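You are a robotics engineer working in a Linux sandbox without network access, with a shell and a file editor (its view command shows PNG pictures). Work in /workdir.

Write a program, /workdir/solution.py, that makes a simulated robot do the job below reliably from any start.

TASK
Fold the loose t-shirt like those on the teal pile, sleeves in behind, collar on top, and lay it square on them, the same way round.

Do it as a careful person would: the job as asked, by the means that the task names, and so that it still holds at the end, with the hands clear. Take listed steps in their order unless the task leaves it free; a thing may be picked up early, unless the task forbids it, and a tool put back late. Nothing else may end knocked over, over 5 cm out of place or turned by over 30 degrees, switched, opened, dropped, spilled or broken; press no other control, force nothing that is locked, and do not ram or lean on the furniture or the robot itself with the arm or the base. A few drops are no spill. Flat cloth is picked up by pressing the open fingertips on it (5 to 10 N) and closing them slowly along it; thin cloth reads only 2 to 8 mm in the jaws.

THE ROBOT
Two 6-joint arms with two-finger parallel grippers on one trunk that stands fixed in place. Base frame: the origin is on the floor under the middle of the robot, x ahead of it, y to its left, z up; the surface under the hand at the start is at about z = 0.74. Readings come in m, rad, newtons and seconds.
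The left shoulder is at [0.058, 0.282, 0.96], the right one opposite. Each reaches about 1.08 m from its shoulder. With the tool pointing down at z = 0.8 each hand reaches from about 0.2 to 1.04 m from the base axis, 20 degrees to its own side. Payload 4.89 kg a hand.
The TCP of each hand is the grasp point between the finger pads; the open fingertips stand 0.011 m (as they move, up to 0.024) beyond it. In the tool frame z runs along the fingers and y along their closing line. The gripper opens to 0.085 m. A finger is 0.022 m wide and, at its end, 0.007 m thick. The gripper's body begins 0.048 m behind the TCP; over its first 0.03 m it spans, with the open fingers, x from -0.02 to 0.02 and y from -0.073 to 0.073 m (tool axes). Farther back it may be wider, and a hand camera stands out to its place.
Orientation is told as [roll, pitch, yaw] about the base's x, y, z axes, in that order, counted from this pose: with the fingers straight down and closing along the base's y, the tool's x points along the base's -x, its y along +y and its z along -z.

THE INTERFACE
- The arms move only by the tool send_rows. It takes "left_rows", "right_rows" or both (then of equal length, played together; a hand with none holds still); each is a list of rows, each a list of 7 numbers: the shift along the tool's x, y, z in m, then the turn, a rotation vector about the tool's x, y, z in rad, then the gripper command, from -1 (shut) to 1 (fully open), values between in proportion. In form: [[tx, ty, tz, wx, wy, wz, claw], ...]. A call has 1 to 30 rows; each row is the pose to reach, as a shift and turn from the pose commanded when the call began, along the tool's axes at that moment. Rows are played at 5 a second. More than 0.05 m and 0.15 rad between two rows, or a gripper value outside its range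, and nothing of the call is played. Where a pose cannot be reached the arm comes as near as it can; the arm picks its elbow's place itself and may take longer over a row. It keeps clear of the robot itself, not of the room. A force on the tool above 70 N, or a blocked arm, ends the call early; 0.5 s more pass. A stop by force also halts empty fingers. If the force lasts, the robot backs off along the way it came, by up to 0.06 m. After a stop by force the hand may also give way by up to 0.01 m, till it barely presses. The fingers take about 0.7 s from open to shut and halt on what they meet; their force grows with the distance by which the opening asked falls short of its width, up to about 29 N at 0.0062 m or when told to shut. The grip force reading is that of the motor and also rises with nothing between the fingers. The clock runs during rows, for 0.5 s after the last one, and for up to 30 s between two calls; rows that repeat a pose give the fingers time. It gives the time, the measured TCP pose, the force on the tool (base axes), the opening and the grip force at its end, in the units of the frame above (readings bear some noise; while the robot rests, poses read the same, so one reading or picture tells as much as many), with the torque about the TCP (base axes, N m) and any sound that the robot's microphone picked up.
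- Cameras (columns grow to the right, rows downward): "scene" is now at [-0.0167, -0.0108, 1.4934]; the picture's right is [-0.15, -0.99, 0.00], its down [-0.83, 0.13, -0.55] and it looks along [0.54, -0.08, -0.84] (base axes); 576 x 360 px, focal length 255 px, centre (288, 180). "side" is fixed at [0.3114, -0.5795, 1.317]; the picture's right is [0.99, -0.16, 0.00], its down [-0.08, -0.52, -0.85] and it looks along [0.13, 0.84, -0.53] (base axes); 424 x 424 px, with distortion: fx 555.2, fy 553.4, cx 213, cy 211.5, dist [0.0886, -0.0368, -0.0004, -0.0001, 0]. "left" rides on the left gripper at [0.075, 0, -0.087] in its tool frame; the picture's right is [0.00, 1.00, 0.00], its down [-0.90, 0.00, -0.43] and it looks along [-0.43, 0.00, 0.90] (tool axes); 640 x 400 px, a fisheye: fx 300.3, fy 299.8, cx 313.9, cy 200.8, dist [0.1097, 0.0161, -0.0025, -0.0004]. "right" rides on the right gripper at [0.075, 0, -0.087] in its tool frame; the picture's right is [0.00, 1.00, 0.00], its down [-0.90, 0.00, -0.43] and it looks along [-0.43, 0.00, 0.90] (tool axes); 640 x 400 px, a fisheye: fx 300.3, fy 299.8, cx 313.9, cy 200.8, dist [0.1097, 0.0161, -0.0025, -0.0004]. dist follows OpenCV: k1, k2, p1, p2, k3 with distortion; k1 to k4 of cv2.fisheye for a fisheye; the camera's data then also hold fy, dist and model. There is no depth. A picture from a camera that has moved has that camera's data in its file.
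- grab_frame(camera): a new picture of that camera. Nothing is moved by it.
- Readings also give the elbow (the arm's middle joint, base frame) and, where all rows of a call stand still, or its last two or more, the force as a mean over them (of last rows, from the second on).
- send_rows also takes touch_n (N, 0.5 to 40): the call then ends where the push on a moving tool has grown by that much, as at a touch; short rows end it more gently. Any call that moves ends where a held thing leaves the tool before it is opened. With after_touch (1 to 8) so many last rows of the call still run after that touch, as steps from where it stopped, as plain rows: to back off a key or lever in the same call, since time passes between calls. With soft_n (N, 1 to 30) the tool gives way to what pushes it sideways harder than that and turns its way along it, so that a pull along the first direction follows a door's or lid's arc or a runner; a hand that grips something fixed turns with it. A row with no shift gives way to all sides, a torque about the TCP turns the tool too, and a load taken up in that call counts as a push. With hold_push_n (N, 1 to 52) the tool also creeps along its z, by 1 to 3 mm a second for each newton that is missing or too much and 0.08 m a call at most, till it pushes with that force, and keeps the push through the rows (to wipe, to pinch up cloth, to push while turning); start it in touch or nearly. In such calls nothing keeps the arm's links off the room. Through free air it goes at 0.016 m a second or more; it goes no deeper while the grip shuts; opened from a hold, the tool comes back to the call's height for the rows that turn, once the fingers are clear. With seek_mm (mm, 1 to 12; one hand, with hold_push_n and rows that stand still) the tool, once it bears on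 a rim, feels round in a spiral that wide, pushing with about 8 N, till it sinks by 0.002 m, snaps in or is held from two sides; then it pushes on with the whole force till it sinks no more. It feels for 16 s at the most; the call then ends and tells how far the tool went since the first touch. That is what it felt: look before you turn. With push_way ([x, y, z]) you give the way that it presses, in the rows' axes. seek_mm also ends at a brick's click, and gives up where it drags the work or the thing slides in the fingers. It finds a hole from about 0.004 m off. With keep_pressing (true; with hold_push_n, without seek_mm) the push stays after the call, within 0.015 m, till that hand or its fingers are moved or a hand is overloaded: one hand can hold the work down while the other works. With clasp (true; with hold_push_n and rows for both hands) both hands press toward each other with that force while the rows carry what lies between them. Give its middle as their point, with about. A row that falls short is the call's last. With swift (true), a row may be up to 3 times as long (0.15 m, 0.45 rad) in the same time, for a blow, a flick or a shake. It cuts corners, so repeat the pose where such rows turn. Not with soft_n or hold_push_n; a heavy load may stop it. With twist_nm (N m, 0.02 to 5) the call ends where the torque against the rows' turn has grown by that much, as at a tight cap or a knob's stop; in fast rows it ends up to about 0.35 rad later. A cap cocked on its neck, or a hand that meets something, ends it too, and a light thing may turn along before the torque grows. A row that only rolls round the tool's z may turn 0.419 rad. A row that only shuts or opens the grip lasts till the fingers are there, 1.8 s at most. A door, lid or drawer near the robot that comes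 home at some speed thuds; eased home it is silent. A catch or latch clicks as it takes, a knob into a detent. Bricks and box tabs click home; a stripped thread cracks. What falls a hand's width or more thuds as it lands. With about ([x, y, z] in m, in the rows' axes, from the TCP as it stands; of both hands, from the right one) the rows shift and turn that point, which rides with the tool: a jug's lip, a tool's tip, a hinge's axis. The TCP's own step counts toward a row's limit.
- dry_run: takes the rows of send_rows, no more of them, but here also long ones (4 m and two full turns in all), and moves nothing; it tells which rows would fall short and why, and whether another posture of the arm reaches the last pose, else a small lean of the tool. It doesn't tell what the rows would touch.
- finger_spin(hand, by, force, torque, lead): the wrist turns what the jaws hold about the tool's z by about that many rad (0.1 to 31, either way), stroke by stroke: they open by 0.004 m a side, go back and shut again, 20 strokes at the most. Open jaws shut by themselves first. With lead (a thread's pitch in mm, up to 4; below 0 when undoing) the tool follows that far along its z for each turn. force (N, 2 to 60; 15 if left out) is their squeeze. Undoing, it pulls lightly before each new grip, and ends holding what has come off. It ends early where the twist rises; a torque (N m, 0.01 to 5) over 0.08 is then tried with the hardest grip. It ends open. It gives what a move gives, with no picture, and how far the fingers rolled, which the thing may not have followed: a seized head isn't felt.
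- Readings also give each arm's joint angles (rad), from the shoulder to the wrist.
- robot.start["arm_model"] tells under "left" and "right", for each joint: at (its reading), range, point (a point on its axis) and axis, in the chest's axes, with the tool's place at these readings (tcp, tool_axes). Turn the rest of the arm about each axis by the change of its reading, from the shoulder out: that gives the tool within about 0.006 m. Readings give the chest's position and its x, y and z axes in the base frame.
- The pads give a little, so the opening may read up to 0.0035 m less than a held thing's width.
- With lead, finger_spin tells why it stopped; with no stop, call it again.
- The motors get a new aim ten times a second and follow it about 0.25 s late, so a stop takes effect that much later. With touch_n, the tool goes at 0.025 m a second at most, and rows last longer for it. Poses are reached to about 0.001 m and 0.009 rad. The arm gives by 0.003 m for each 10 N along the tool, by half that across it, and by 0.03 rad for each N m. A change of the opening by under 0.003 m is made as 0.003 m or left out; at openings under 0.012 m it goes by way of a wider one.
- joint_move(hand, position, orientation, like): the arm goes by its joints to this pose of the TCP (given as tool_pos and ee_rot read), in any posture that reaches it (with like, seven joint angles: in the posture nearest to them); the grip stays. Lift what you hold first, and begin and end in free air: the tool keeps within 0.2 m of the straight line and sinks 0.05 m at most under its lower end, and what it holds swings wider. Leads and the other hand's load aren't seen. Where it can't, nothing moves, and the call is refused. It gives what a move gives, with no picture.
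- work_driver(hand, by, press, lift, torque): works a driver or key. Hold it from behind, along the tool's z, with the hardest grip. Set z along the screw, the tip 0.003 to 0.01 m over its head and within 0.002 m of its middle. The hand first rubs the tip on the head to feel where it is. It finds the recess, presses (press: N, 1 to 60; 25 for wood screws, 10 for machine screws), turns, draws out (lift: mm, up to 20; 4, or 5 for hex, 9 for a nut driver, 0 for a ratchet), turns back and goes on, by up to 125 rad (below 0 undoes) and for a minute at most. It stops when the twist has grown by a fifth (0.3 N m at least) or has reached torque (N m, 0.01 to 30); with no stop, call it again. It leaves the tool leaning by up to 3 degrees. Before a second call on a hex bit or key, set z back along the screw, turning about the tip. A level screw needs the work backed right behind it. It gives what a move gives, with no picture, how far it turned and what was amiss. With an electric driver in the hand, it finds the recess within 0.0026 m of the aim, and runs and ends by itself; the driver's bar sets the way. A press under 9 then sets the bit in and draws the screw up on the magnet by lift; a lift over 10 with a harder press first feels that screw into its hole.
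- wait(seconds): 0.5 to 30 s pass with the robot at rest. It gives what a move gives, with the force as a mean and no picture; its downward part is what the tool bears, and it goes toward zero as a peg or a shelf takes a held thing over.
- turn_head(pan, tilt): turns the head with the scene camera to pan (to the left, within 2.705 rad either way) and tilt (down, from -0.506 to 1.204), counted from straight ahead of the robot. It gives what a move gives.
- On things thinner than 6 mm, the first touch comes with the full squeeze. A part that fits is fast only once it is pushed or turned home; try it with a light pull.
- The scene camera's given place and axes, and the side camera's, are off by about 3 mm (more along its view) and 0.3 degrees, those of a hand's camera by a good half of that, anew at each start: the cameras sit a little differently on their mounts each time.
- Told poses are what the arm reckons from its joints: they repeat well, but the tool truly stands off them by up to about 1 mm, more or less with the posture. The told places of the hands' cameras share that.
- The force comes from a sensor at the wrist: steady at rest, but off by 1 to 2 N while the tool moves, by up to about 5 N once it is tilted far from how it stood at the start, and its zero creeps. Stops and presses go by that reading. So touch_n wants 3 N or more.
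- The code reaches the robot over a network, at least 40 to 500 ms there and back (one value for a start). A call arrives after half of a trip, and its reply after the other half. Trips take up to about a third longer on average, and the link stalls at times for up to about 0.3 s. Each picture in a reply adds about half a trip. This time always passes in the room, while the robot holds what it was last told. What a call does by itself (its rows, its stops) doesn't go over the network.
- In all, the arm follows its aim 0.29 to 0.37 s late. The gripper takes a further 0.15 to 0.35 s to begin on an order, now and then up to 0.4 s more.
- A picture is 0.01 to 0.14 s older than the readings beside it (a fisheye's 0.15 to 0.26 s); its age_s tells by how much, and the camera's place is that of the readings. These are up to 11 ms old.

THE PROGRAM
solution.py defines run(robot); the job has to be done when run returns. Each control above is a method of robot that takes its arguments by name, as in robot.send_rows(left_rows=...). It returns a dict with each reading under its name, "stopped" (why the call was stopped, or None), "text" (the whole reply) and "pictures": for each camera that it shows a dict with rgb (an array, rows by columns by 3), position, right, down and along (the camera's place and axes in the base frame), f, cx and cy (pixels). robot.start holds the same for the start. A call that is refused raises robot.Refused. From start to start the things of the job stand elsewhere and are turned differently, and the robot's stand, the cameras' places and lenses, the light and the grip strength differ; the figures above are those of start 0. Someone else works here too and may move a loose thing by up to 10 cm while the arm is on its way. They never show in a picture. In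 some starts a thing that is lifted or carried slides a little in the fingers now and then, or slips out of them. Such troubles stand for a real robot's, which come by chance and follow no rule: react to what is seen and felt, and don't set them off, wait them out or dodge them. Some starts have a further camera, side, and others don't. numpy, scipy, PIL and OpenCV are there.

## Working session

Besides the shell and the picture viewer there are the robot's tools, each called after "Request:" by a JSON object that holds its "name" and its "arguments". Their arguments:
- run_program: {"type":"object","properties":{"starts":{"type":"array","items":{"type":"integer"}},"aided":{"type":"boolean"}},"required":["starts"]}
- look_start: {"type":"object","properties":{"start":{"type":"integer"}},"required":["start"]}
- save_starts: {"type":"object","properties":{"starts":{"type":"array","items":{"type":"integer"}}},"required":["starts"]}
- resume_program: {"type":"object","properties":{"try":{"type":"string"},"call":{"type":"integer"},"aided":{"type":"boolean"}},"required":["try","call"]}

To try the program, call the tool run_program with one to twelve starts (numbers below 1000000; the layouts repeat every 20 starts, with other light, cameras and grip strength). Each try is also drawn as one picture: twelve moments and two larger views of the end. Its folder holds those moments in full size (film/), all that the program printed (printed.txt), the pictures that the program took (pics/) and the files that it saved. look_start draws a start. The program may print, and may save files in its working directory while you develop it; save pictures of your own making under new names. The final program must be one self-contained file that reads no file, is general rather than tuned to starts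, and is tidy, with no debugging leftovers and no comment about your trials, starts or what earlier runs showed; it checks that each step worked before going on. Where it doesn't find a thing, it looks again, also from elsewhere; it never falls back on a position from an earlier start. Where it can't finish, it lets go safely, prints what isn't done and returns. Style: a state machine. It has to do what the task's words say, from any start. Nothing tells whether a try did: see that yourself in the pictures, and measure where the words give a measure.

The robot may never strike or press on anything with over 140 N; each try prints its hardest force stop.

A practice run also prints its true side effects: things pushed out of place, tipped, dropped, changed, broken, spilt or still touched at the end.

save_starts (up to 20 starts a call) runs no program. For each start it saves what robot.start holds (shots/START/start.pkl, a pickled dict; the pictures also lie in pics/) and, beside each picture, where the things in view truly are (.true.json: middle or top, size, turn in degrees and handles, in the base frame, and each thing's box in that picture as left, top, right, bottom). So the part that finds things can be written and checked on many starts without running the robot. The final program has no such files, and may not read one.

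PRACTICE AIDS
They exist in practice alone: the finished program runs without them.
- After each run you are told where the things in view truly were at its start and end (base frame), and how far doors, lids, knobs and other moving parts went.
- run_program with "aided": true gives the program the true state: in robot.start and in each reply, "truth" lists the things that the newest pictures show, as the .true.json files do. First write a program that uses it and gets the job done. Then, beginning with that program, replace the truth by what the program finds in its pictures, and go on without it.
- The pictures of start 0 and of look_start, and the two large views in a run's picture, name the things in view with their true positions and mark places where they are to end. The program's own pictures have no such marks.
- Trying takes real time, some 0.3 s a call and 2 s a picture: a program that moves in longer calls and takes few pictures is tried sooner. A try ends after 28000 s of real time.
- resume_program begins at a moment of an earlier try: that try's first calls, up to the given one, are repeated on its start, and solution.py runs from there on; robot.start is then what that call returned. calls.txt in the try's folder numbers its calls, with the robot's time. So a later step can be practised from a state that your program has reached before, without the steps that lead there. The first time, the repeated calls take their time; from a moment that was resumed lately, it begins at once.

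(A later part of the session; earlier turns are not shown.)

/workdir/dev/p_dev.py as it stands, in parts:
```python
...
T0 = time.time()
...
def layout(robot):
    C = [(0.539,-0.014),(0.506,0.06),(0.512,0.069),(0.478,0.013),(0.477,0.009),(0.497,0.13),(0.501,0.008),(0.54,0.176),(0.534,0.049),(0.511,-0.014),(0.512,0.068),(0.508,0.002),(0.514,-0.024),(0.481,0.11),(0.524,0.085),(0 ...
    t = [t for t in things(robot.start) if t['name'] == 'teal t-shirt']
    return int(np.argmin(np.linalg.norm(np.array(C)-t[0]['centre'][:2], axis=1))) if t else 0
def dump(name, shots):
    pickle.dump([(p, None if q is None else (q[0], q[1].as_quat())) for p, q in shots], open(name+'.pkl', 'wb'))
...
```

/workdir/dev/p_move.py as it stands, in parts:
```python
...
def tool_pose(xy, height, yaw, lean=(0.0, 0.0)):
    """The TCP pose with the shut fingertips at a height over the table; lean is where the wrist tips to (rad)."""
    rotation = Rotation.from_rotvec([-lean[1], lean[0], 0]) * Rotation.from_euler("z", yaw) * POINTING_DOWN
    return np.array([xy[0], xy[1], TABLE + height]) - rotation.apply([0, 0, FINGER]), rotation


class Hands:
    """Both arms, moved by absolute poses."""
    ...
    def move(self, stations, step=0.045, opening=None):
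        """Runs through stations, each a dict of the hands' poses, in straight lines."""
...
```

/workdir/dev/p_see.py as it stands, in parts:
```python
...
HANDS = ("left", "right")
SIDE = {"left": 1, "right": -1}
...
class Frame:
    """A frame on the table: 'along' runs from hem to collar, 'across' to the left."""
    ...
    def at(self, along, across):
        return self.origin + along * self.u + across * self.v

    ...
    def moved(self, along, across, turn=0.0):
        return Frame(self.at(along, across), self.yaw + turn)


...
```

View /workdir/pics/m.png

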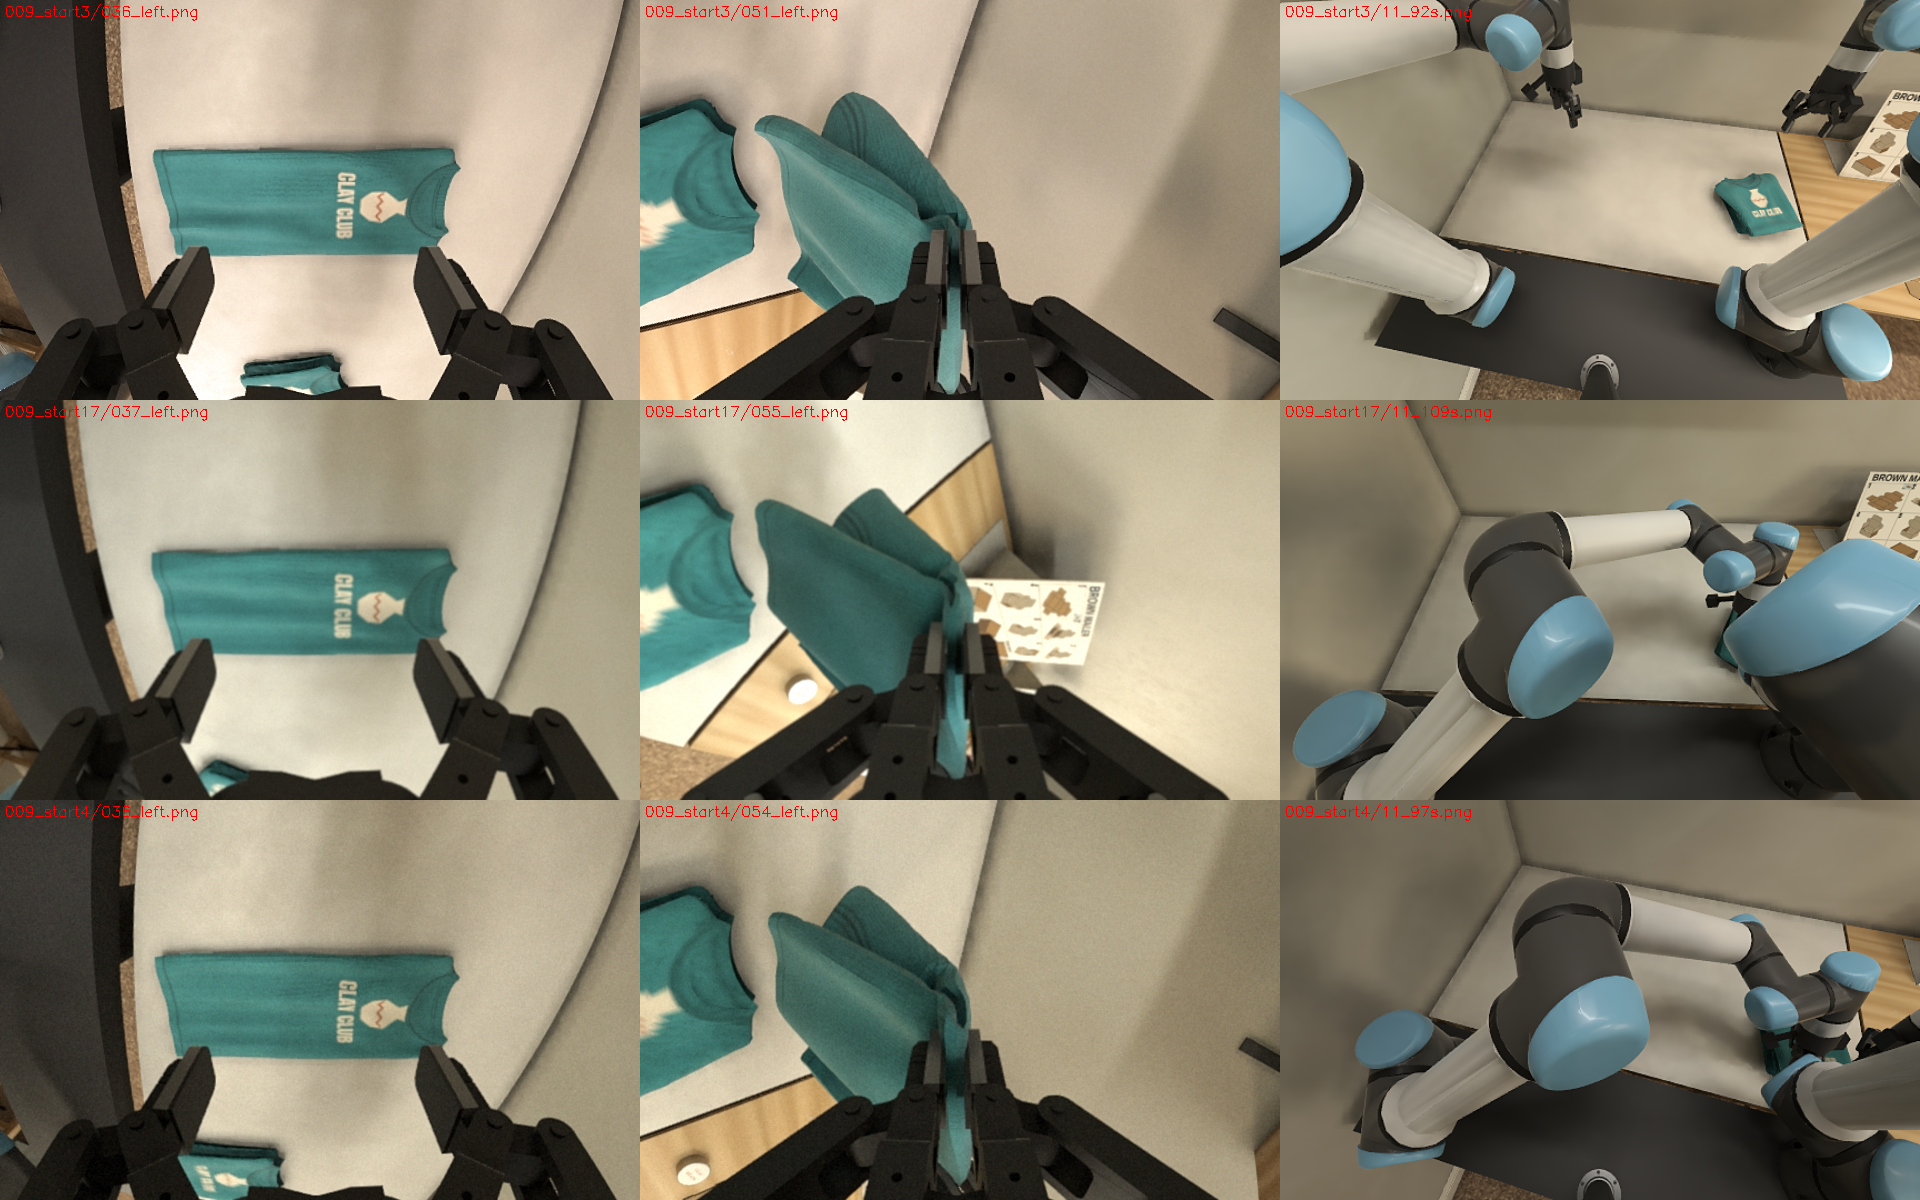

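```bash
cd /workdir; for k in 17 4 10; do echo == $k; grep -E "dry:|!!" runs/009_start$k/printed.txt | cut -c1-420; grep -B3 '!!' runs/009_start$k/printed.txt | head -3| cut -c1-120; done; cat dev/t2.py; cat dev/lib.py | head -60; python3 - <<'E'
import json,glob,numpy as np
for k in range(20):
    T=json.load(open(glob.glob(f'/workdir/shots/{k}/pics/*scene.true.json')[0]))
    T=T['things'] if isinstance(T,dict) else T
    s=[t for t in T if t['name']=='teal t-shirt'][0]; p=max([t for t in T if 'folded' in t['name']],key=lambda t:t['centre'][2])
    print(k,np.round(s['centre'][:2],2),np.round(p['centre'][:2],2),round((p['yaw']+90+180)%360-180),end=' | ')
E
```

```text
== 17
   dry: left hand would fall short: row 7 (row 7: the arm would meet the other arm; short by 0.024 m and 0.0 rad; another posture of the arm reaches the last 
   dry: right hand would fall short: row 6, 7 (row 6: the arm would meet the robot's body; short by 0.025 m and 0.017 rad; no clear posture reaches the last p
   dry: right hand would fall short: row 7 (row 7: the arm would meet the robot's body; short by 0.024 m and 0.0 rad; no clear posture reaches the last pose f
   !! time: 108.6 / left_tool_pos: [0.3076, -0.3278, 0.8531] / left_ee_rot: [-0.309, -0.195, -2.045] / left_ft_force: [0.2, 0.0, -0.4] / left_wrist_torque: [-0.01, 0.04, -0.02] / left_grip_width: 0.0275 / left_grip_force: 0.1 / left_joint angles: [0.983, 0.899, 0.0, 1.0, 1.714, 1.255, -1.124] / left_elbow: [0.2389, 0.1391, 1.2239] / right_tool_pos: [0.2418, -0.4469, 0.8494] / right_ee_rot: [0.306, -0.196, 1.03] / rig
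TRUTH laid own [[180, 43, 46], [174, -32, 53], [129, 56, 62], [133, 1, 47]] neck [204, -5, 43] hull [[2, -82], [201, -94
run        t=107 w=566 | [ 310 -330  818] Fz2 w=27.3 g=0 | [ 246 -447  817] Fz2 w=27.9 g=0 
run        t=109 w=573 | [ 308 -328  853] Fz-0 w=27.5 g=0 | [ 242 -447  849] Fz-0 w=27.5 g=0 
== 4
   dry: left hand would fall short: row 5, 6 (row 5: the arm would meet the other arm; short by 0.014 m and 0.035 rad; another posture of the arm reaches the 
   dry: left hand would fall short: row 6 (row 6: the arm would meet the other arm; short by 0.025 m and 0.087 rad; another posture of the arm reaches the las
   dry: left hand would fall short: row 7 (row 7: the arm would meet the other arm; short by 0.029 m and 0.0 rad; another posture of the arm reaches the last 
   !! time: 97.3 / left_tool_pos: [0.2738, -0.3758, 0.839] / left_ee_rot: [-0.306, -0.195, -1.351] / left_ft_force: [1.1, 0.7, -0.3] / left_wrist_torque: [-0.1, 0.16, -0.01] / left_grip_width: 0.0279 / left_grip_force: 0.0 / left_joint angles: [1.042, 0.871, 0.0, 1.169, 2.131, 1.222, -0.323] / left_elbow: [0.218, 0.1359, 1.234] / left hand out of reach, approached as far as the arm can: row 2 (row 2: the arm would me
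TRUTH laid own [[164, 28, 61], [180, -54, 47], [122, 51, 62], [142, -26, 47]] neck [196, 0, 44] hull [[4, 88], [2, -79],
run        t=96 w=463 | [ 275 -375  818] Fz2 w=27.9 g=0 | [ 301 -506  818] Fz1 w=27.5 g=0 
run        t=97 w=473 | [ 274 -376  839] Fz-0 w=27.9 g=0 | [ 298 -509  849] Fz-1 w=27.5 g=0 
== 10
   dry: left hand would fall short: row 5, 6 (row 5: the arm would meet the other arm; short by 0.026 m and 0.052 rad; another posture of the arm reaches the 
   dry: left hand would fall short: row 6 (row 6: the arm would meet the other arm; short by 0.063 m and 0.209 rad; another posture of the arm reaches the las
   dry: left hand would fall short: row 7 (row 7: the arm would meet the other arm; short by 0.03 m and 0.0 rad; another posture of the arm reaches the last p
   !! time: 112.5 / left_tool_pos: [0.2677, -0.4047, 0.8316] / left_ee_rot: [-0.304, -0.199, -0.909] / left_ft_force: [-0.4, -1.4, -1.1] / left_wrist_torque: [0.13, 0.0, -0.03] / left_grip_width: 0.0281 / left_grip_force: 0.1 / left_joint angles: [1.091, 0.895, 0.0, 1.19, 2.335, 1.307, 0.183] / left_elbow: [0.2071, 0.1229, 1.2259] / left hand out of reach, approached as far as the arm can: row 1 (row 1: the arm would
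TRUTH laid own [[160, 22, 51], [152, -46, 55], [120, 52, 55], [129, -8, 46]] neck [196, 3, 43] hull [[2, 82], [5, -84], 
run        t=111 w=626 | [ 268 -404  817] Fz2 w=28.1 g=0 | [ 356 -524  818] Fz2 w=28.5 g=0 
run        t=112 w=635 | [ 268 -405  832] Fz-1 w=28.1 g=0 | [ 354 -526  835] Fz0 w=28.5 g=0 
exec(open('dev/p_see.py').read())
import pickle,json,time
outs=[]
for i in range(20):
    s=pickle.load(open(f'shots/{i}/start.pkl','rb'))
    T=json.load(open(f'shots/{i}/pics/000_scene.true.json'))['things']
    t0=time.time()
    v=TopView([(s['pictures']['scene'],None)],0.743); P=v.pieces()
    fr,err=mirror_frame(P[0],v.outline(P[0]))
    c=np.array(T[0]['own_corners'])[:,:2]; hem=c[:2].mean(0); u=np.array(T[0]['neck'][:2])-hem
    v2=TopView([(s['pictures']['scene'],None)],0.775); P2=v2.pieces()
    y=collar_yaw(P2[1]); pf,L,W=box_of(P2[1],v2.outline(P2[1]),y)
    print(i,[round(m.sum()*CELL**2,3) for m in P],np.round((fr.origin-hem)*1000),round(np.degrees(fr.yaw-np.arctan2(u[1],u[0])),1),round(err*1000,1),'pile',np.round((pf.origin-T[1]['centre'][:2])*1000),round(np.degrees(pf.yaw)-T[1]['yaw']-90,1),round(L,3),round(W,3),round(time.time()-t0,1))
    o=np.zeros(GRID.shape[:2]+(3,),np.uint8); o[v.known]=60; o[v.cloth]=255
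    for k,m in enumerate(P): o[m]=[(0,200,0),(200,0,0),(0,0,200),(0,200,200)][k%4]
    outs.append(cv2.resize(o[::-1,::-1],None,fx=.5,fy=.5))
cv2.imwrite('pics/o.png',np.vstack([np.hstack(outs[j:j+5]) for j in range(0,20,5)]))
import time, pickle
from scipy.spatial.transform import Rotation as Rot
R0=np.diag([-1.,1.,-1.])
HANDS=('left','right')
def rot_of(rpy): return Rot.from_euler('xyz',rpy)*Rot.from_matrix(R0)
def down(yaw): return rot_of([0,0,yaw])
def claw(w): return float(np.clip(w/0.085*2-1,-1,1))
class Bot:
    def __init__(s,robot):
        s.r=robot; s.last=robot.start; s.n=0
        s.g={h:(robot.start[h+'_grip_width'] if robot.start[h+'_grip_width']>0.015 else 0.) for h in HANDS}
        s.t0=time.time()
    def pose(s,h): return np.array(s.last[h+'_tool_pos'],float), rot_of(s.last[h+'_ee_rot'])
    def log(s,tag):
        L=s.last
        print(f"{tag:14s} t={L['time']:.1f} wall={time.time()-s.t0:.0f}",*[f"| {h[0]} {np.round(L[h+'_tool_pos'],4)} F{np.round(L[h+'_ft_force'],1)} w={L[h+'_grip_width']:.4f} gf={L[h+'_grip_force']}" for h in HANDS], L['stopped'] or '',flush=True)
    def play(s,tracks,tag='',**kw):
        n=max(len(t) for t in tracks.values())
        for a in range(0,n,30):
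            args={}
            for h,t in tracks.items():
                t=t+[t[-1]]*(n-len(t))
                p0,r0=s.pose(h); inv=r0.inv()
                args[h+'_rows']=[[*map(float,inv.apply(p-p0)),*map(float,(inv*r).as_rotvec()),claw(g)] for p,r,g in t[a:a+30]]
                s.g[h]=t[min(a+29,n-1)][2]
            s.last=s.r.send_rows(**args,**kw); s.log(tag)
            if s.last['stopped']: break
        return s.last
    def path(s,ways,step=0.035,turn=0.12,tag='',**kw):
        """ways: hand -> list of (pos, rot, grip), equal lengths; None keeps."""
        cur={h:(*s.pose(h),s.g[h]) for h in ways}; tr={h:[] for h in ways}
        for i in range(len(next(iter(ways.values())))):
            nx={h:tuple(c if v is None else v for c,v in zip(cur[h],ways[h][i])) for h in ways}
            n=1
            for h in ways:
                n=max(n,int(np.ceil(np.linalg.norm(nx[h][0]-cur[h][0])/step)),int(np.ceil((cur[h][1].inv()*nx[h][1]).magnitude()/turn)))
            for h in ways:
                rv=(cur[h][1].inv()*nx[h][1]).as_rotvec()
                for k in range(1,n+1):
                    u=k/n
                    tr[h].append((cur[h][0]+(np.asarray(nx[h][0])-cur[h][0])*u,cur[h][1]*Rot.from_rotvec(rv*u),cur[h][2]+(nx[h][2]-cur[h][2])*u))
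            cur=nx
        return s.play(tr,tag,**kw)
    def still(s,grips,tag='',**kw):
        args={h+'_rows':[[0,0,0,0,0,0,claw(g)] for g in gs] for h,gs in grips.items()}
        for h,gs in grips.items(): s.g[h]=gs[-1]
        s.last=s.r.send_rows(**args,**kw); s.log(tag); return s.last
    def snap(s,*cams):
        out={}
        for c in cams:
            r=s.r.grab_frame(camera=c); out[c]=r['pictures'][c]
        s.log('snap '+','.join(cams))
        return out
def P(xy,z): return np.array([xy[0],xy[1],z])
Z=0.74; TIP=0.024
def things(r):
    T=r['truth']; return T['things'] if isinstance(T,dict) else T
def frame0(r):
    sh=[t for t in things(r) if t['name']=='teal t-shirt'][0]
    c=np.array(sh['own_corners'])[:,:2]; hem=(c[0]+c[1])/2; u=np.array(sh['neck'][:2])-hem; u/=np.linalg.norm(u)
0 [ 0.54 -0.01] [ 0.37 -0.4 ] 29 | 1 [0.51 0.06] [ 0.37 -0.33] -28 | 2 [0.51 0.07] [ 0.49 -0.44] -9 | 3 [0.48 0.01] [ 0.48 -0.44] 20 | 4 [0.48 0.01] [ 0.38 -0.42] 11 | 5 [0.5  0.13] [ 0.46 -0.36] 34 | 6 [0.5  0.01] [ 0.35 -0.38] -22 | 7 [0.54 0.18] [ 0.48 -0.29] 20 | 8 [0.53 0.05] [ 0.41 -0.38] 25 | 9 [ 0.51 -0.01] [ 0.51 -0.39] -22 | 10 [0.51 0.07] [ 0.39 -0.41] 36 | 11 [0.51 0.  ] [ 0.47 -0.42] 10 | 12 [ 0.51 -0.02] [ 0.36 -0.35] 28 | 13 [0.48 0.11] [ 0.52 -0.35] 18 | 14 [0.52 0.08] [ 0.41 -0.44] -20 | 15 [0.5  0.04] [ 0.56 -0.34] 29 | 16 [0.55 0.06] [ 0.52 -0.31] -15 | 17 [0.53 0.07] [ 0.36 -0.44] -29 | 18 [0.63 0.1 ] [ 0.54 -0.34] -3 | 19 [0.46 0.08] [ 0.42 -0.36] 15 | 
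```

```bash
cd /workdir; cat > dev/e7.py <<'E'


import itertools, re
def pair(frame, along, apart, height, back=(0, 0), out=(0, 0)):
    return {h: tool_pose(frame.at(along, SIDE[h] * apart), height, frame.yaw - SIDE[h] * np.pi / 2,
                         -b * frame.u + SIDE[h] * o * frame.v) for h, b, o in zip(HANDS, back, out)}
PILES = [(0.37,-0.4,29),(0.37,-0.33,-28),(0.49,-0.44,-9),(0.48,-0.44,20),(0.38,-0.42,11),(0.46,-0.36,34),(0.35,-0.38,-22),(0.48,-0.29,20),(0.41,-0.38,25),(0.51,-0.39,-22),(0.39,-0.41,36),(0.36,-0.35,28),(0.41,-0.44,-20),(0.56,-0.34,29),(0.36,-0.44,-29),(0.54,-0.34,-3),
  (0.32,-0.33,30),(0.32,-0.44,30),(0.32,-0.33,-28),(0.32,-0.44,-28),(0.62,-0.45,30),(0.62,-0.45,-25),(0.48,-0.5,-25),(0.48,-0.5,30)]
def run(robot):
    b = Hands(robot); k = layout(robot); H = 0.041; lat = 0.062
    sf = Frame((0.3, 0.05), 0.1)
    b.move([pair(sf, 0.21, lat, 0.29, (0.2, 0.1), (0.1, 0.1))], opening=0.0)
    res = {}
    for P in PILES[2 * k:2 * k + 2]:
        e = Frame(P[:2], np.radians(P[2])).moved(-0.1145, 0)
        def dry(way):
            rows = {h + "_rows": b.rows(h, [s[h] for s in way], [0.0] * len(way)) for h in HANDS}
            try: t = robot.dry_run(**rows)["text"]
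            except robot.Refused as ex: return 'R' + str(ex)[:80]
            return t if 'fall short' in t else ''
        for al, ar, ol, orr in itertools.product((0.2, 0.5, 0.8, 1.0), (0.2, 0.5), (0, 0.15, 0.3), (0, 0.15, 0.3)):
            res[P, 'far', al, ar, ol, orr] = dry([pair(e, x, lat, z, (al, ar), (ol, orr)) for x, z in ((0.28, 0.29), (0.275, 0.245))])
        for al, ar, ol, orr in itertools.product((0.4, 0.2, 0, -0.2, -0.4, -0.55), (0, -0.2, -0.4, -0.55), (0, 0.15, 0.3, 0.45), (0, 0.15, 0.3)):
            res[P, 'near', al, ar, ol, orr] = dry([pair(e, 0.2, lat, 0.19, (0.6, 0.1), (0.15, 0.15))] + [pair(e, x, lat, z, (al, ar), (ol, orr)) for x, z in ((0.05, 0.075), (0.02, 0.055), (0.03, 0.095))])
    pickle.dump(res, open('res.pkl', 'wb')); print('done', time.time() - T0)
E
cat dev/p_see.py dev/p_move.py dev/p_dev.py dev/e7.py > solution.py
```

```text
(no output)
```

Request:
{"name": "run_program", "arguments": {"starts": [0,1,2,3,4,5,6,7,8,9,10,11], "aided": true}}

```text
start 0: the program ran to its end; ended at 298 s after 721 calls; force stops 0; side effects: none; picture: runs/010_start0/film.png
truly, at the start (base frame, m): teal t-shirt middle [0.539, -0.014, 0.742], its own corners (two of the hem, then the upper outer ends) [[0.309, 0.154, 0.742], [0.306, -0.179, 0.742], [0.652, -0.267, 0.743], [0.656, 0.237, 0.743]], the middle of its top edge [0.742, -0.015, 0.742], 100% lying open; folded teal t-shirt middle [0.374, -0.401, 0.771], turned -61.0 degrees; folded teal t-shirt middle [0.376, -0.393, 0.75], turned -63.0 degrees
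truly, at the end (base frame, m): teal t-shirt middle [0.539, -0.014, 0.742], its own corners (two of the hem, then the upper outer ends) [[0.309, 0.154, 0.742], [0.306, -0.179, 0.742], [0.652, -0.267, 0.743], [0.656, 0.237, 0.743]], the middle of its top edge [0.742, -0.015, 0.742], 100% lying open
run        t=4 w=4 | [ 498  134 1053] Fz0 w=0.0 g=22 | [ 512    7 1053] Fz-0 w=0.0 g=22 
done 497.3735353946686

start 1: the program ran to its end; ended at 43 s after 721 calls; force stops 0; side effects: none; picture: runs/010_start1/film.png
truly, at the start (base frame, m): teal t-shirt middle [0.506, 0.06, 0.742], its own corners (two of the hem, then the upper outer ends) [[0.255, 0.195, 0.742], [0.298, -0.135, 0.742], [0.653, -0.175, 0.743], [0.587, 0.325, 0.743]], the middle of its top edge [0.707, 0.086, 0.742], 100% lying open; folded teal t-shirt middle [0.366, -0.332, 0.771], turned -118.0 degrees; folded teal t-shirt middle [0.374, -0.329, 0.75], turned -120.0 degrees
truly, at the end (base frame, m): teal t-shirt middle [0.506, 0.06, 0.742], its own corners (two of the hem, then the upper outer ends) [[0.255, 0.195, 0.742], [0.298, -0.135, 0.742], [0.653, -0.175, 0.743], [0.587, 0.325, 0.743]], the middle of its top edge [0.707, 0.086, 0.742], 100% lying open
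run        t=3 w=3 | [ 498  134 1054] Fz-1 w=0.0 g=18 | [ 513    6 1054] Fz0 w=0.0 g=19 
done 245.93923091888428

start 2: the program ran to its end; ended at 156 s after 721 calls; force stops 0; side effects: none; picture: runs/010_start2/film.png
truly, at the start (base frame, m): teal t-shirt middle [0.512, 0.069, 0.742], its own corners (two of the hem, then the upper outer ends) [[0.251, 0.184, 0.742], [0.321, -0.142, 0.742], [0.676, -0.153, 0.743], [0.571, 0.34, 0.743]], the middle of its top edge [0.71, 0.112, 0.742], 100% lying open; folded teal t-shirt middle [0.492, -0.442, 0.771], turned -99.0 degrees; folded teal t-shirt middle [0.498, -0.437, 0.75], turned -102.0 degrees
truly, at the end (base frame, m): teal t-shirt middle [0.512, 0.069, 0.742], its own corners (two of the hem, then the upper outer ends) [[0.251, 0.184, 0.742], [0.321, -0.142, 0.742], [0.676, -0.153, 0.743], [0.571, 0.34, 0.743]], the middle of its top edge [0.71, 0.112, 0.742], 100% lying open
run        t=3 w=5 | [ 498  134 1054] Fz1 w=0.0 g=28 | [ 512    7 1054] Fz-1 w=0.0 g=32 
done 396.5565128326416

start 3: the program ran to its end; ended at 41 s after 721 calls; force stops 0; side effects: none; picture: runs/010_start3/film.png
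truly, at the start (base frame, m): teal t-shirt middle [0.478, 0.013, 0.742], its own corners (two of the hem, then the upper outer ends) [[0.23, 0.154, 0.742], [0.265, -0.177, 0.742], [0.619, -0.226, 0.743], [0.566, 0.276, 0.743]], the middle of its top edge [0.68, 0.034, 0.742], 100% lying open; folded teal t-shirt middle [0.484, -0.442, 0.771], turned -70.0 degrees; folded teal t-shirt middle [0.487, -0.434, 0.75], turned -72.0 degrees
truly, at the end (base frame, m): teal t-shirt middle [0.478, 0.013, 0.742], its own corners (two of the hem, then the upper outer ends) [[0.23, 0.154, 0.742], [0.265, -0.177, 0.742], [0.619, -0.226, 0.743], [0.566, 0.276, 0.743]], the middle of its top edge [0.68, 0.034, 0.742], 100% lying open
run        t=3 w=5 | [ 497  134 1053] Fz-0 w=0.0 g=28 | [ 512    6 1054] Fz-0 w=0.0 g=27 
done 241.88028168678284

start 4: the program ran to its end; ended at 175 s after 721 calls; force stops 0; side effects: none; picture: runs/010_start4/film.png
truly, at the start (base frame, m): teal t-shirt middle [0.477, 0.009, 0.742], its own corners (two of the hem, then the upper outer ends) [[0.213, 0.118, 0.742], [0.29, -0.206, 0.742], [0.647, -0.209, 0.743], [0.53, 0.281, 0.743]], the middle of its top edge [0.674, 0.056, 0.742], 100% lying open; folded teal t-shirt middle [0.385, -0.423, 0.771], turned -79.0 degrees
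truly, at the end (base frame, m): teal t-shirt middle [0.477, 0.009, 0.742], its own corners (two of the hem, then the upper outer ends) [[0.213, 0.118, 0.742], [0.29, -0.206, 0.742], [0.647, -0.209, 0.743], [0.53, 0.281, 0.743]], the middle of its top edge [0.674, 0.056, 0.742], 100% lying open
run        t=3 w=4 | [ 498  134 1054] Fz-1 w=0.0 g=21 | [ 512    6 1054] Fz0 w=0.0 g=21 
done 374.8209619522095

start 5: the program ran to its end; ended at 121 s after 721 calls; force stops 0; side effects: none; picture: runs/010_start5/film.png
truly, at the start (base frame, m): teal t-shirt middle [0.497, 0.13, 0.742], its own corners (two of the hem, then the upper outer ends) [[0.283, 0.319, 0.742], [0.25, -0.013, 0.742], [0.585, -0.131, 0.743], [0.636, 0.37, 0.743]], the middle of its top edge [0.699, 0.111, 0.742], 100% lying open; folded teal t-shirt middle [0.459, -0.355, 0.771], turned -56.0 degrees; folded teal t-shirt middle [0.461, -0.347, 0.75], turned -59.0 degrees
truly, at the end (base frame, m): teal t-shirt middle [0.497, 0.13, 0.742], its own corners (two of the hem, then the upper outer ends) [[0.283, 0.319, 0.742], [0.25, -0.013, 0.742], [0.585, -0.131, 0.743], [0.636, 0.37, 0.743]], the middle of its top edge [0.699, 0.111, 0.742], 100% lying open
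run        t=3 w=4 | [ 498  134 1054] Fz0 w=0.0 g=32 | [ 512    7 1053] Fz1 w=0.0 g=31 
done 382.8912630081177

start 6: the program ran to its end; ended at 50 s after 721 calls; force stops 0; side effects: none; picture: runs/010_start6/film.png
truly, at the start (base frame, m): teal t-shirt middle [0.501, 0.008, 0.742], its own corners (two of the hem, then the upper outer ends) [[0.244, 0.131, 0.742], [0.302, -0.196, 0.742], [0.657, -0.22, 0.742], [0.57, 0.277, 0.743]], the middle of its top edge [0.701, 0.044, 0.742], 100% lying open; folded teal t-shirt middle [0.353, -0.385, 0.771], turned -112.0 degrees; folded teal t-shirt middle [0.36, -0.382, 0.75], turned -115.0 degrees
truly, at the end (base frame, m): teal t-shirt middle [0.501, 0.008, 0.742], its own corners (two of the hem, then the upper outer ends) [[0.244, 0.131, 0.742], [0.302, -0.196, 0.742], [0.657, -0.22, 0.742], [0.57, 0.277, 0.743]], the middle of its top edge [0.701, 0.044, 0.742], 100% lying open
run        t=3 w=5 | [ 498  134 1053] Fz1 w=0.0 g=30 | [ 513    7 1054] Fz0 w=0.0 g=29 
done 239.66232419013977

start 7: the program ran to its end; ended at 197 s after 721 calls; force stops 0; side effects: none; picture: runs/010_start7/film.png
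truly, at the start (base frame, m): teal t-shirt middle [0.54, 0.176, 0.742], its own corners (two of the hem, then the upper outer ends) [[0.278, 0.29, 0.742], [0.349, -0.036, 0.742], [0.706, -0.046, 0.743], [0.598, 0.447, 0.743]], the middle of its top edge [0.738, 0.22, 0.742], 100% lying open; folded teal t-shirt middle [0.475, -0.292, 0.771], turned -70.0 degrees; folded teal t-shirt middle [0.478, -0.285, 0.75], turned -72.0 degrees
truly, at the end (base frame, m): teal t-shirt middle [0.54, 0.176, 0.742], its own corners (two of the hem, then the upper outer ends) [[0.278, 0.29, 0.742], [0.349, -0.036, 0.742], [0.706, -0.046, 0.743], [0.598, 0.447, 0.743]], the middle of its top edge [0.738, 0.22, 0.742], 100% lying open; folded teal t-shirt middle [0.475, -0.292, 0.771], turned -70.0 degrees; folded teal t-shirt middle [0.478, -0.285, 0.75], turned -72.0 degrees
run        t=3 w=5 | [ 497  135 1053] Fz0 w=0.0 g=32 | [ 513    7 1054] Fz-0 w=0.0 g=30 
done 411.9422240257263

start 8: the program ran to its end; ended at 173 s after 721 calls; force stops 0; side effects: none; picture: runs/010_start8/film.png
truly, at the start (base frame, m): teal t-shirt middle [0.534, 0.049, 0.742], its own corners (two of the hem, then the upper outer ends) [[0.277, 0.172, 0.742], [0.335, -0.155, 0.742], [0.691, -0.179, 0.743], [0.603, 0.318, 0.743]], the middle of its top edge [0.734, 0.085, 0.742], 100% lying open; folded teal t-shirt middle [0.41, -0.376, 0.771], turned -65.0 degrees; folded teal t-shirt middle [0.413, -0.368, 0.75], turned -67.0 degrees
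truly, at the end (base frame, m): teal t-shirt middle [0.534, 0.049, 0.742], its own corners (two of the hem, then the upper outer ends) [[0.277, 0.172, 0.742], [0.335, -0.155, 0.742], [0.691, -0.179, 0.743], [0.603, 0.318, 0.743]], the middle of its top edge [0.734, 0.085, 0.742], 100% lying open
run        t=3 w=3 | [ 498  134 1053] Fz0 w=0.0 g=14 | [ 513    7 1053] Fz-0 w=0.0 g=20 
done 470.75743341445923

start 9: the program ran to its end; ended at 138 s after 721 calls; force stops 0; side effects: none; picture: runs/010_start9/film.png
truly, at the start (base frame, m): teal t-shirt middle [0.511, -0.014, 0.742], its own corners (two of the hem, then the upper outer ends) [[0.264, 0.128, 0.742], [0.298, -0.203, 0.742], [0.651, -0.254, 0.743], [0.6, 0.248, 0.743]], the middle of its top edge [0.713, 0.006, 0.742], 100% lying open; folded teal t-shirt middle [0.51, -0.387, 0.771], turned -112.0 degrees; folded teal t-shirt middle [0.518, -0.384, 0.75], turned -115.0 degrees
truly, at the end (base frame, m): teal t-shirt middle [0.511, -0.014, 0.742], its own corners (two of the hem, then the upper outer ends) [[0.264, 0.128, 0.742], [0.298, -0.203, 0.742], [0.651, -0.254, 0.743], [0.6, 0.248, 0.743]], the middle of its top edge [0.713, 0.006, 0.742], 100% lying open
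run        t=3 w=4 | [ 498  135 1054] Fz-0 w=0.0 g=29 | [ 513    7 1054] Fz0 w=0.0 g=29 
done 426.5031349658966

start 10: the program ran to its end; ended at 273 s after 721 calls; force stops 0; side effects: none; picture: runs/010_start10/film.png
truly, at the start (base frame, m): teal t-shirt middle [0.512, 0.068, 0.742], its own corners (two of the hem, then the upper outer ends) [[0.244, 0.163, 0.742], [0.338, -0.157, 0.742], [0.688, -0.142, 0.741], [0.552, 0.343, 0.742]], the middle of its top edge [0.706, 0.124, 0.742], 100% lying open; folded teal t-shirt middle [0.392, -0.406, 0.771], turned -54.0 degrees; folded teal t-shirt middle [0.393, -0.398, 0.75], turned -57.0 degrees
truly, at the end (base frame, m): teal t-shirt middle [0.512, 0.068, 0.742], its own corners (two of the hem, then the upper outer ends) [[0.244, 0.163, 0.742], [0.338, -0.157, 0.742], [0.688, -0.142, 0.741], [0.552, 0.343, 0.742]], the middle of its top edge [0.706, 0.124, 0.742], 100% lying open
run        t=4 w=4 | [ 497  135 1053] Fz1 w=0.0 g=32 | [ 513    7 1054] Fz0 w=0.0 g=32 
done 509.93337750434875

start 11: the program ran to its end; ended at 94 s after 721 calls; force stops 0; side effects: none; picture: runs/010_start11/film.png
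truly, at the start (base frame, m): teal t-shirt middle [0.508, 0.002, 0.742], its own corners (two of the hem, then the upper outer ends) [[0.291, 0.188, 0.742], [0.263, -0.144, 0.742], [0.601, -0.259, 0.743], [0.644, 0.244, 0.743]], the middle of its top edge [0.71, -0.014, 0.742], 100% lying open; folded teal t-shirt middle [0.471, -0.422, 0.771], turned -80.0 degrees; folded teal t-shirt middle [0.476, -0.415, 0.75], turned -82.0 degrees
truly, at the end (base frame, m): teal t-shirt middle [0.508, 0.002, 0.742], its own corners (two of the hem, then the upper outer ends) [[0.291, 0.188, 0.742], [0.263, -0.144, 0.742], [0.601, -0.259, 0.743], [0.644, 0.244, 0.743]], the middle of its top edge [0.71, -0.014, 0.742], 100% lying open
run        t=4 w=4 | [ 498  134 1054] Fz0 w=0.0 g=27 | [ 513    7 1053] Fz-1 w=0.0 g=26 
done 340.34442472457886
```

```bash
cd /workdir; cat > dev/t3.py <<'E'
import pickle,glob,numpy as np,collections
res={}
for f in glob.glob('runs/010_*/res.pkl'): res.update(pickle.load(open(f,'rb')))
Ps=sorted({k[0] for k in res})
for kind in ('far','near'):
    C=sorted({k[2:] for k in res if k[1]==kind})
    ok={c:{P for P in Ps if not res[(P,kind)+c]} for c in C}
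    cost=(lambda c:abs(c[0])*.5+abs(c[1])*.5+c[2]+c[3]) if kind=='far' else (lambda c:abs(c[0])+abs(c[1])+c[2]+c[3])
    print(kind)
    for P in Ps:
        g=sorted([c for c in C if P in ok[c]],key=cost); print(P,len(g),g[:3])
    print(sorted([(-len(ok[c]),round(cost(c),2),c) for c in C])[:10])
E
python3 dev/t3.py
```

```text
far
(0.32, -0.44, -28) 42 [(0.5, 0.2, 0.15, 0), (0.8, 0.2, 0, 0), (0.5, 0.2, 0.3, 0)]
(0.32, -0.44, 30) 51 [(0.2, 0.2, 0, 0.15), (0.2, 0.2, 0.15, 0), (0.2, 0.5, 0, 0)]
(0.32, -0.33, -28) 72 [(0.2, 0.2, 0, 0), (0.2, 0.2, 0, 0.15), (0.2, 0.2, 0.15, 0)]
(0.32, -0.33, 30) 66 [(0.2, 0.2, 0, 0), (0.2, 0.2, 0, 0.15), (0.2, 0.2, 0.15, 0)]
(0.35, -0.38, -22) 66 [(0.2, 0.2, 0.15, 0), (0.5, 0.2, 0, 0), (0.2, 0.2, 0.15, 0.15)]
(0.36, -0.44, -29) 42 [(0.8, 0.2, 0, 0), (1.0, 0.2, 0, 0), (0.5, 0.2, 0.3, 0)]
(0.36, -0.35, 28) 66 [(0.2, 0.2, 0, 0), (0.2, 0.2, 0, 0.15), (0.2, 0.2, 0.15, 0)]
(0.37, -0.4, 29) 64 [(0.2, 0.2, 0, 0), (0.2, 0.2, 0, 0.15), (0.2, 0.2, 0.15, 0)]
(0.37, -0.33, -28) 72 [(0.2, 0.2, 0, 0), (0.2, 0.2, 0, 0.15), (0.2, 0.2, 0.15, 0)]
(0.38, -0.42, 11) 68 [(0.2, 0.2, 0, 0), (0.2, 0.2, 0, 0.15), (0.2, 0.2, 0.15, 0)]
(0.39, -0.41, 36) 61 [(0.2, 0.2, 0, 0), (0.2, 0.2, 0, 0.15), (0.2, 0.2, 0.15, 0)]
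(0.41, -0.44, -20) 42 [(0.8, 0.2, 0, 0), (1.0, 0.2, 0, 0), (0.5, 0.2, 0.3, 0)]
(0.41, -0.38, 25) 65 [(0.2, 0.2, 0, 0), (0.2, 0.2, 0, 0.15), (0.2, 0.2, 0.15, 0)]
(0.46, -0.36, 34) 65 [(0.2, 0.2, 0, 0), (0.2, 0.2, 0, 0.15), (0.2, 0.2, 0.15, 0)]
(0.48, -0.5, -25) 0 []
(0.48, -0.5, 30) 24 [(0.2, 0.2, 0.3, 0), (0.2, 0.5, 0.3, 0), (0.5, 0.2, 0.3, 0)]
(0.48, -0.44, 20) 49 [(0.2, 0.2, 0.3, 0), (0.5, 0.2, 0.15, 0), (1.0, 0.2, 0, 0)]
(0.48, -0.29, 20) 71 [(0.2, 0.2, 0, 0), (0.2, 0.2, 0, 0.15), (0.2, 0.2, 0.15, 0)]
(0.49, -0.44, -9) 30 [(1.0, 0.2, 0, 0), (0.8, 0.2, 0.15, 0), (1.0, 0.2, 0, 0.15)]
(0.51, -0.39, -22) 36 [(0.8, 0.2, 0, 0), (1.0, 0.2, 0, 0), (0.8, 0.2, 0, 0.15)]
(0.54, -0.34, -3) 60 [(0.5, 0.2, 0, 0), (0.2, 0.2, 0.3, 0), (0.5, 0.2, 0, 0.15)]
(0.56, -0.34, 29) 68 [(0.2, 0.2, 0, 0), (0.2, 0.2, 0, 0.15), (0.2, 0.2, 0.15, 0)]
(0.62, -0.45, -25) 0 []
(0.62, -0.45, 30) 0 []
[(-21, 0.8, (0.8, 0.2, 0.3, 0)), (-21, 0.95, (0.8, 0.2, 0.3, 0.15)), (-21, 0.95, (0.8, 0.5, 0.3, 0)), (-21, 1.1, (0.8, 0.2, 0.3, 0.3)), (-21, 1.1, (0.8, 0.5, 0.3, 0.15)), (-21, 1.25, (0.8, 0.5, 0.3, 0.3)), (-20, 0.65, (0.8, 0.2, 0.15, 0)), (-20, 0.75, (1.0, 0.2, 0.15, 0)), (-20, 0.8, (0.8, 0.2, 0.15, 0.15)), (-20, 0.9, (1.0, 0.2, 0.15, 0.15))]
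near
(0.32, -0.44, -28) 58 [(0.2, 0, 0.15, 0.15), (0.2, -0.2, 0, 0.15), (-0.2, -0.4, 0, 0)]
(0.32, -0.44, 30) 0 []
(0.32, -0.33, -28) 23 [(0, -0.55, 0, 0), (0, -0.55, 0.15, 0), (-0.2, -0.55, 0, 0)]
(0.32, -0.33, 30) 42 [(0, 0, 0, 0), (0, 0, 0, 0.3), (-0.2, 0, 0.15, 0.15)]
(0.35, -0.38, -22) 121 [(0, -0.4, 0, 0), (0, -0.55, 0, 0), (0, -0.4, 0, 0.15)]
(0.36, -0.44, -29) 134 [(0, -0.2, 0, 0), (0, -0.2, 0.15, 0), (-0.2, -0.2, 0, 0)]
(0.36, -0.35, 28) 108 [(0, 0, 0.45, 0), (-0.2, -0.2, 0, 0.15), (-0.2, -0.2, 0.15, 0)]
(0.37, -0.4, 29) 97 [(0.4, 0, 0, 0), (-0.4, 0, 0, 0.15), (-0.4, 0, 0.15, 0)]
(0.37, -0.33, -28) 168 [(0, -0.2, 0, 0), (0, -0.2, 0.15, 0), (-0.2, -0.2, 0, 0)]
(0.38, -0.42, 11) 132 [(-0.2, 0, 0, 0), (-0.4, 0, 0, 0), (-0.55, 0, 0, 0)]
(0.39, -0.41, 36) 104 [(-0.4, 0, 0, 0), (0, -0.4, 0, 0), (-0.2, 0, 0, 0.3)]
(0.41, -0.44, -20) 205 [(0, -0.2, 0, 0), (0, 0, 0, 0.3), (0, -0.2, 0, 0.15)]
(0.41, -0.38, 25) 172 [(0, 0, 0, 0), (0, 0, 0.3, 0), (-0.2, 0, 0, 0.15)]
(0.46, -0.36, 34) 196 [(0, 0, 0, 0.3), (0, 0, 0.15, 0.15), (0, 0, 0.3, 0)]
(0.48, -0.5, -25) 168 [(0, 0, 0, 0), (0, 0, 0, 0.15), (0, 0, 0.15, 0)]
(0.48, -0.5, 30) 0 []
(0.48, -0.44, 20) 197 [(0, 0, 0.15, 0), (0, 0, 0, 0.3), (0, 0, 0.15, 0.15)]
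(0.48, -0.29, 20) 283 [(0, 0, 0, 0), (0, 0, 0, 0.15), (0, 0, 0.15, 0)]
(0.49, -0.44, -9) 246 [(0, 0, 0, 0), (0, 0, 0, 0.15), (0, 0, 0.15, 0)]
(0.51, -0.39, -22) 252 [(0, 0, 0, 0), (0, 0, 0, 0.15), (0, 0, 0.15, 0)]
(0.54, -0.34, -3) 288 [(0, 0, 0, 0), (0, 0, 0, 0.15), (0, 0, 0.15, 0)]
(0.56, -0.34, 29) 272 [(0, 0, 0, 0.15), (0, 0, 0.15, 0), (-0.2, 0, 0, 0)]
(0.62, -0.45, -25) 0 []
(0.62, -0.45, 30) 0 []
[(-19, 1.05, (-0.2, -0.55, 0.3, 0)), (-19, 1.2, (-0.2, -0.55, 0.45, 0)), (-19, 1.25, (-0.4, -0.55, 0.3, 0)), (-19, 1.4, (-0.55, -0.55, 0.3, 0)), (-19, 1.55, (-0.55, -0.55, 0.45, 0)), (-18, 0.9, (-0.2, -0.4, 0.3, 0)), (-18, 1.1, (-0.4, -0.55, 0.15, 0)), (-18, 1.25, (-0.55, -0.4, 0.3, 0)), (-18, 1.25, (-0.4, -0.55, 0.15, 0.15)), (-18, 1.4, (-0.4, -0.55, 0.45, 0))]
```

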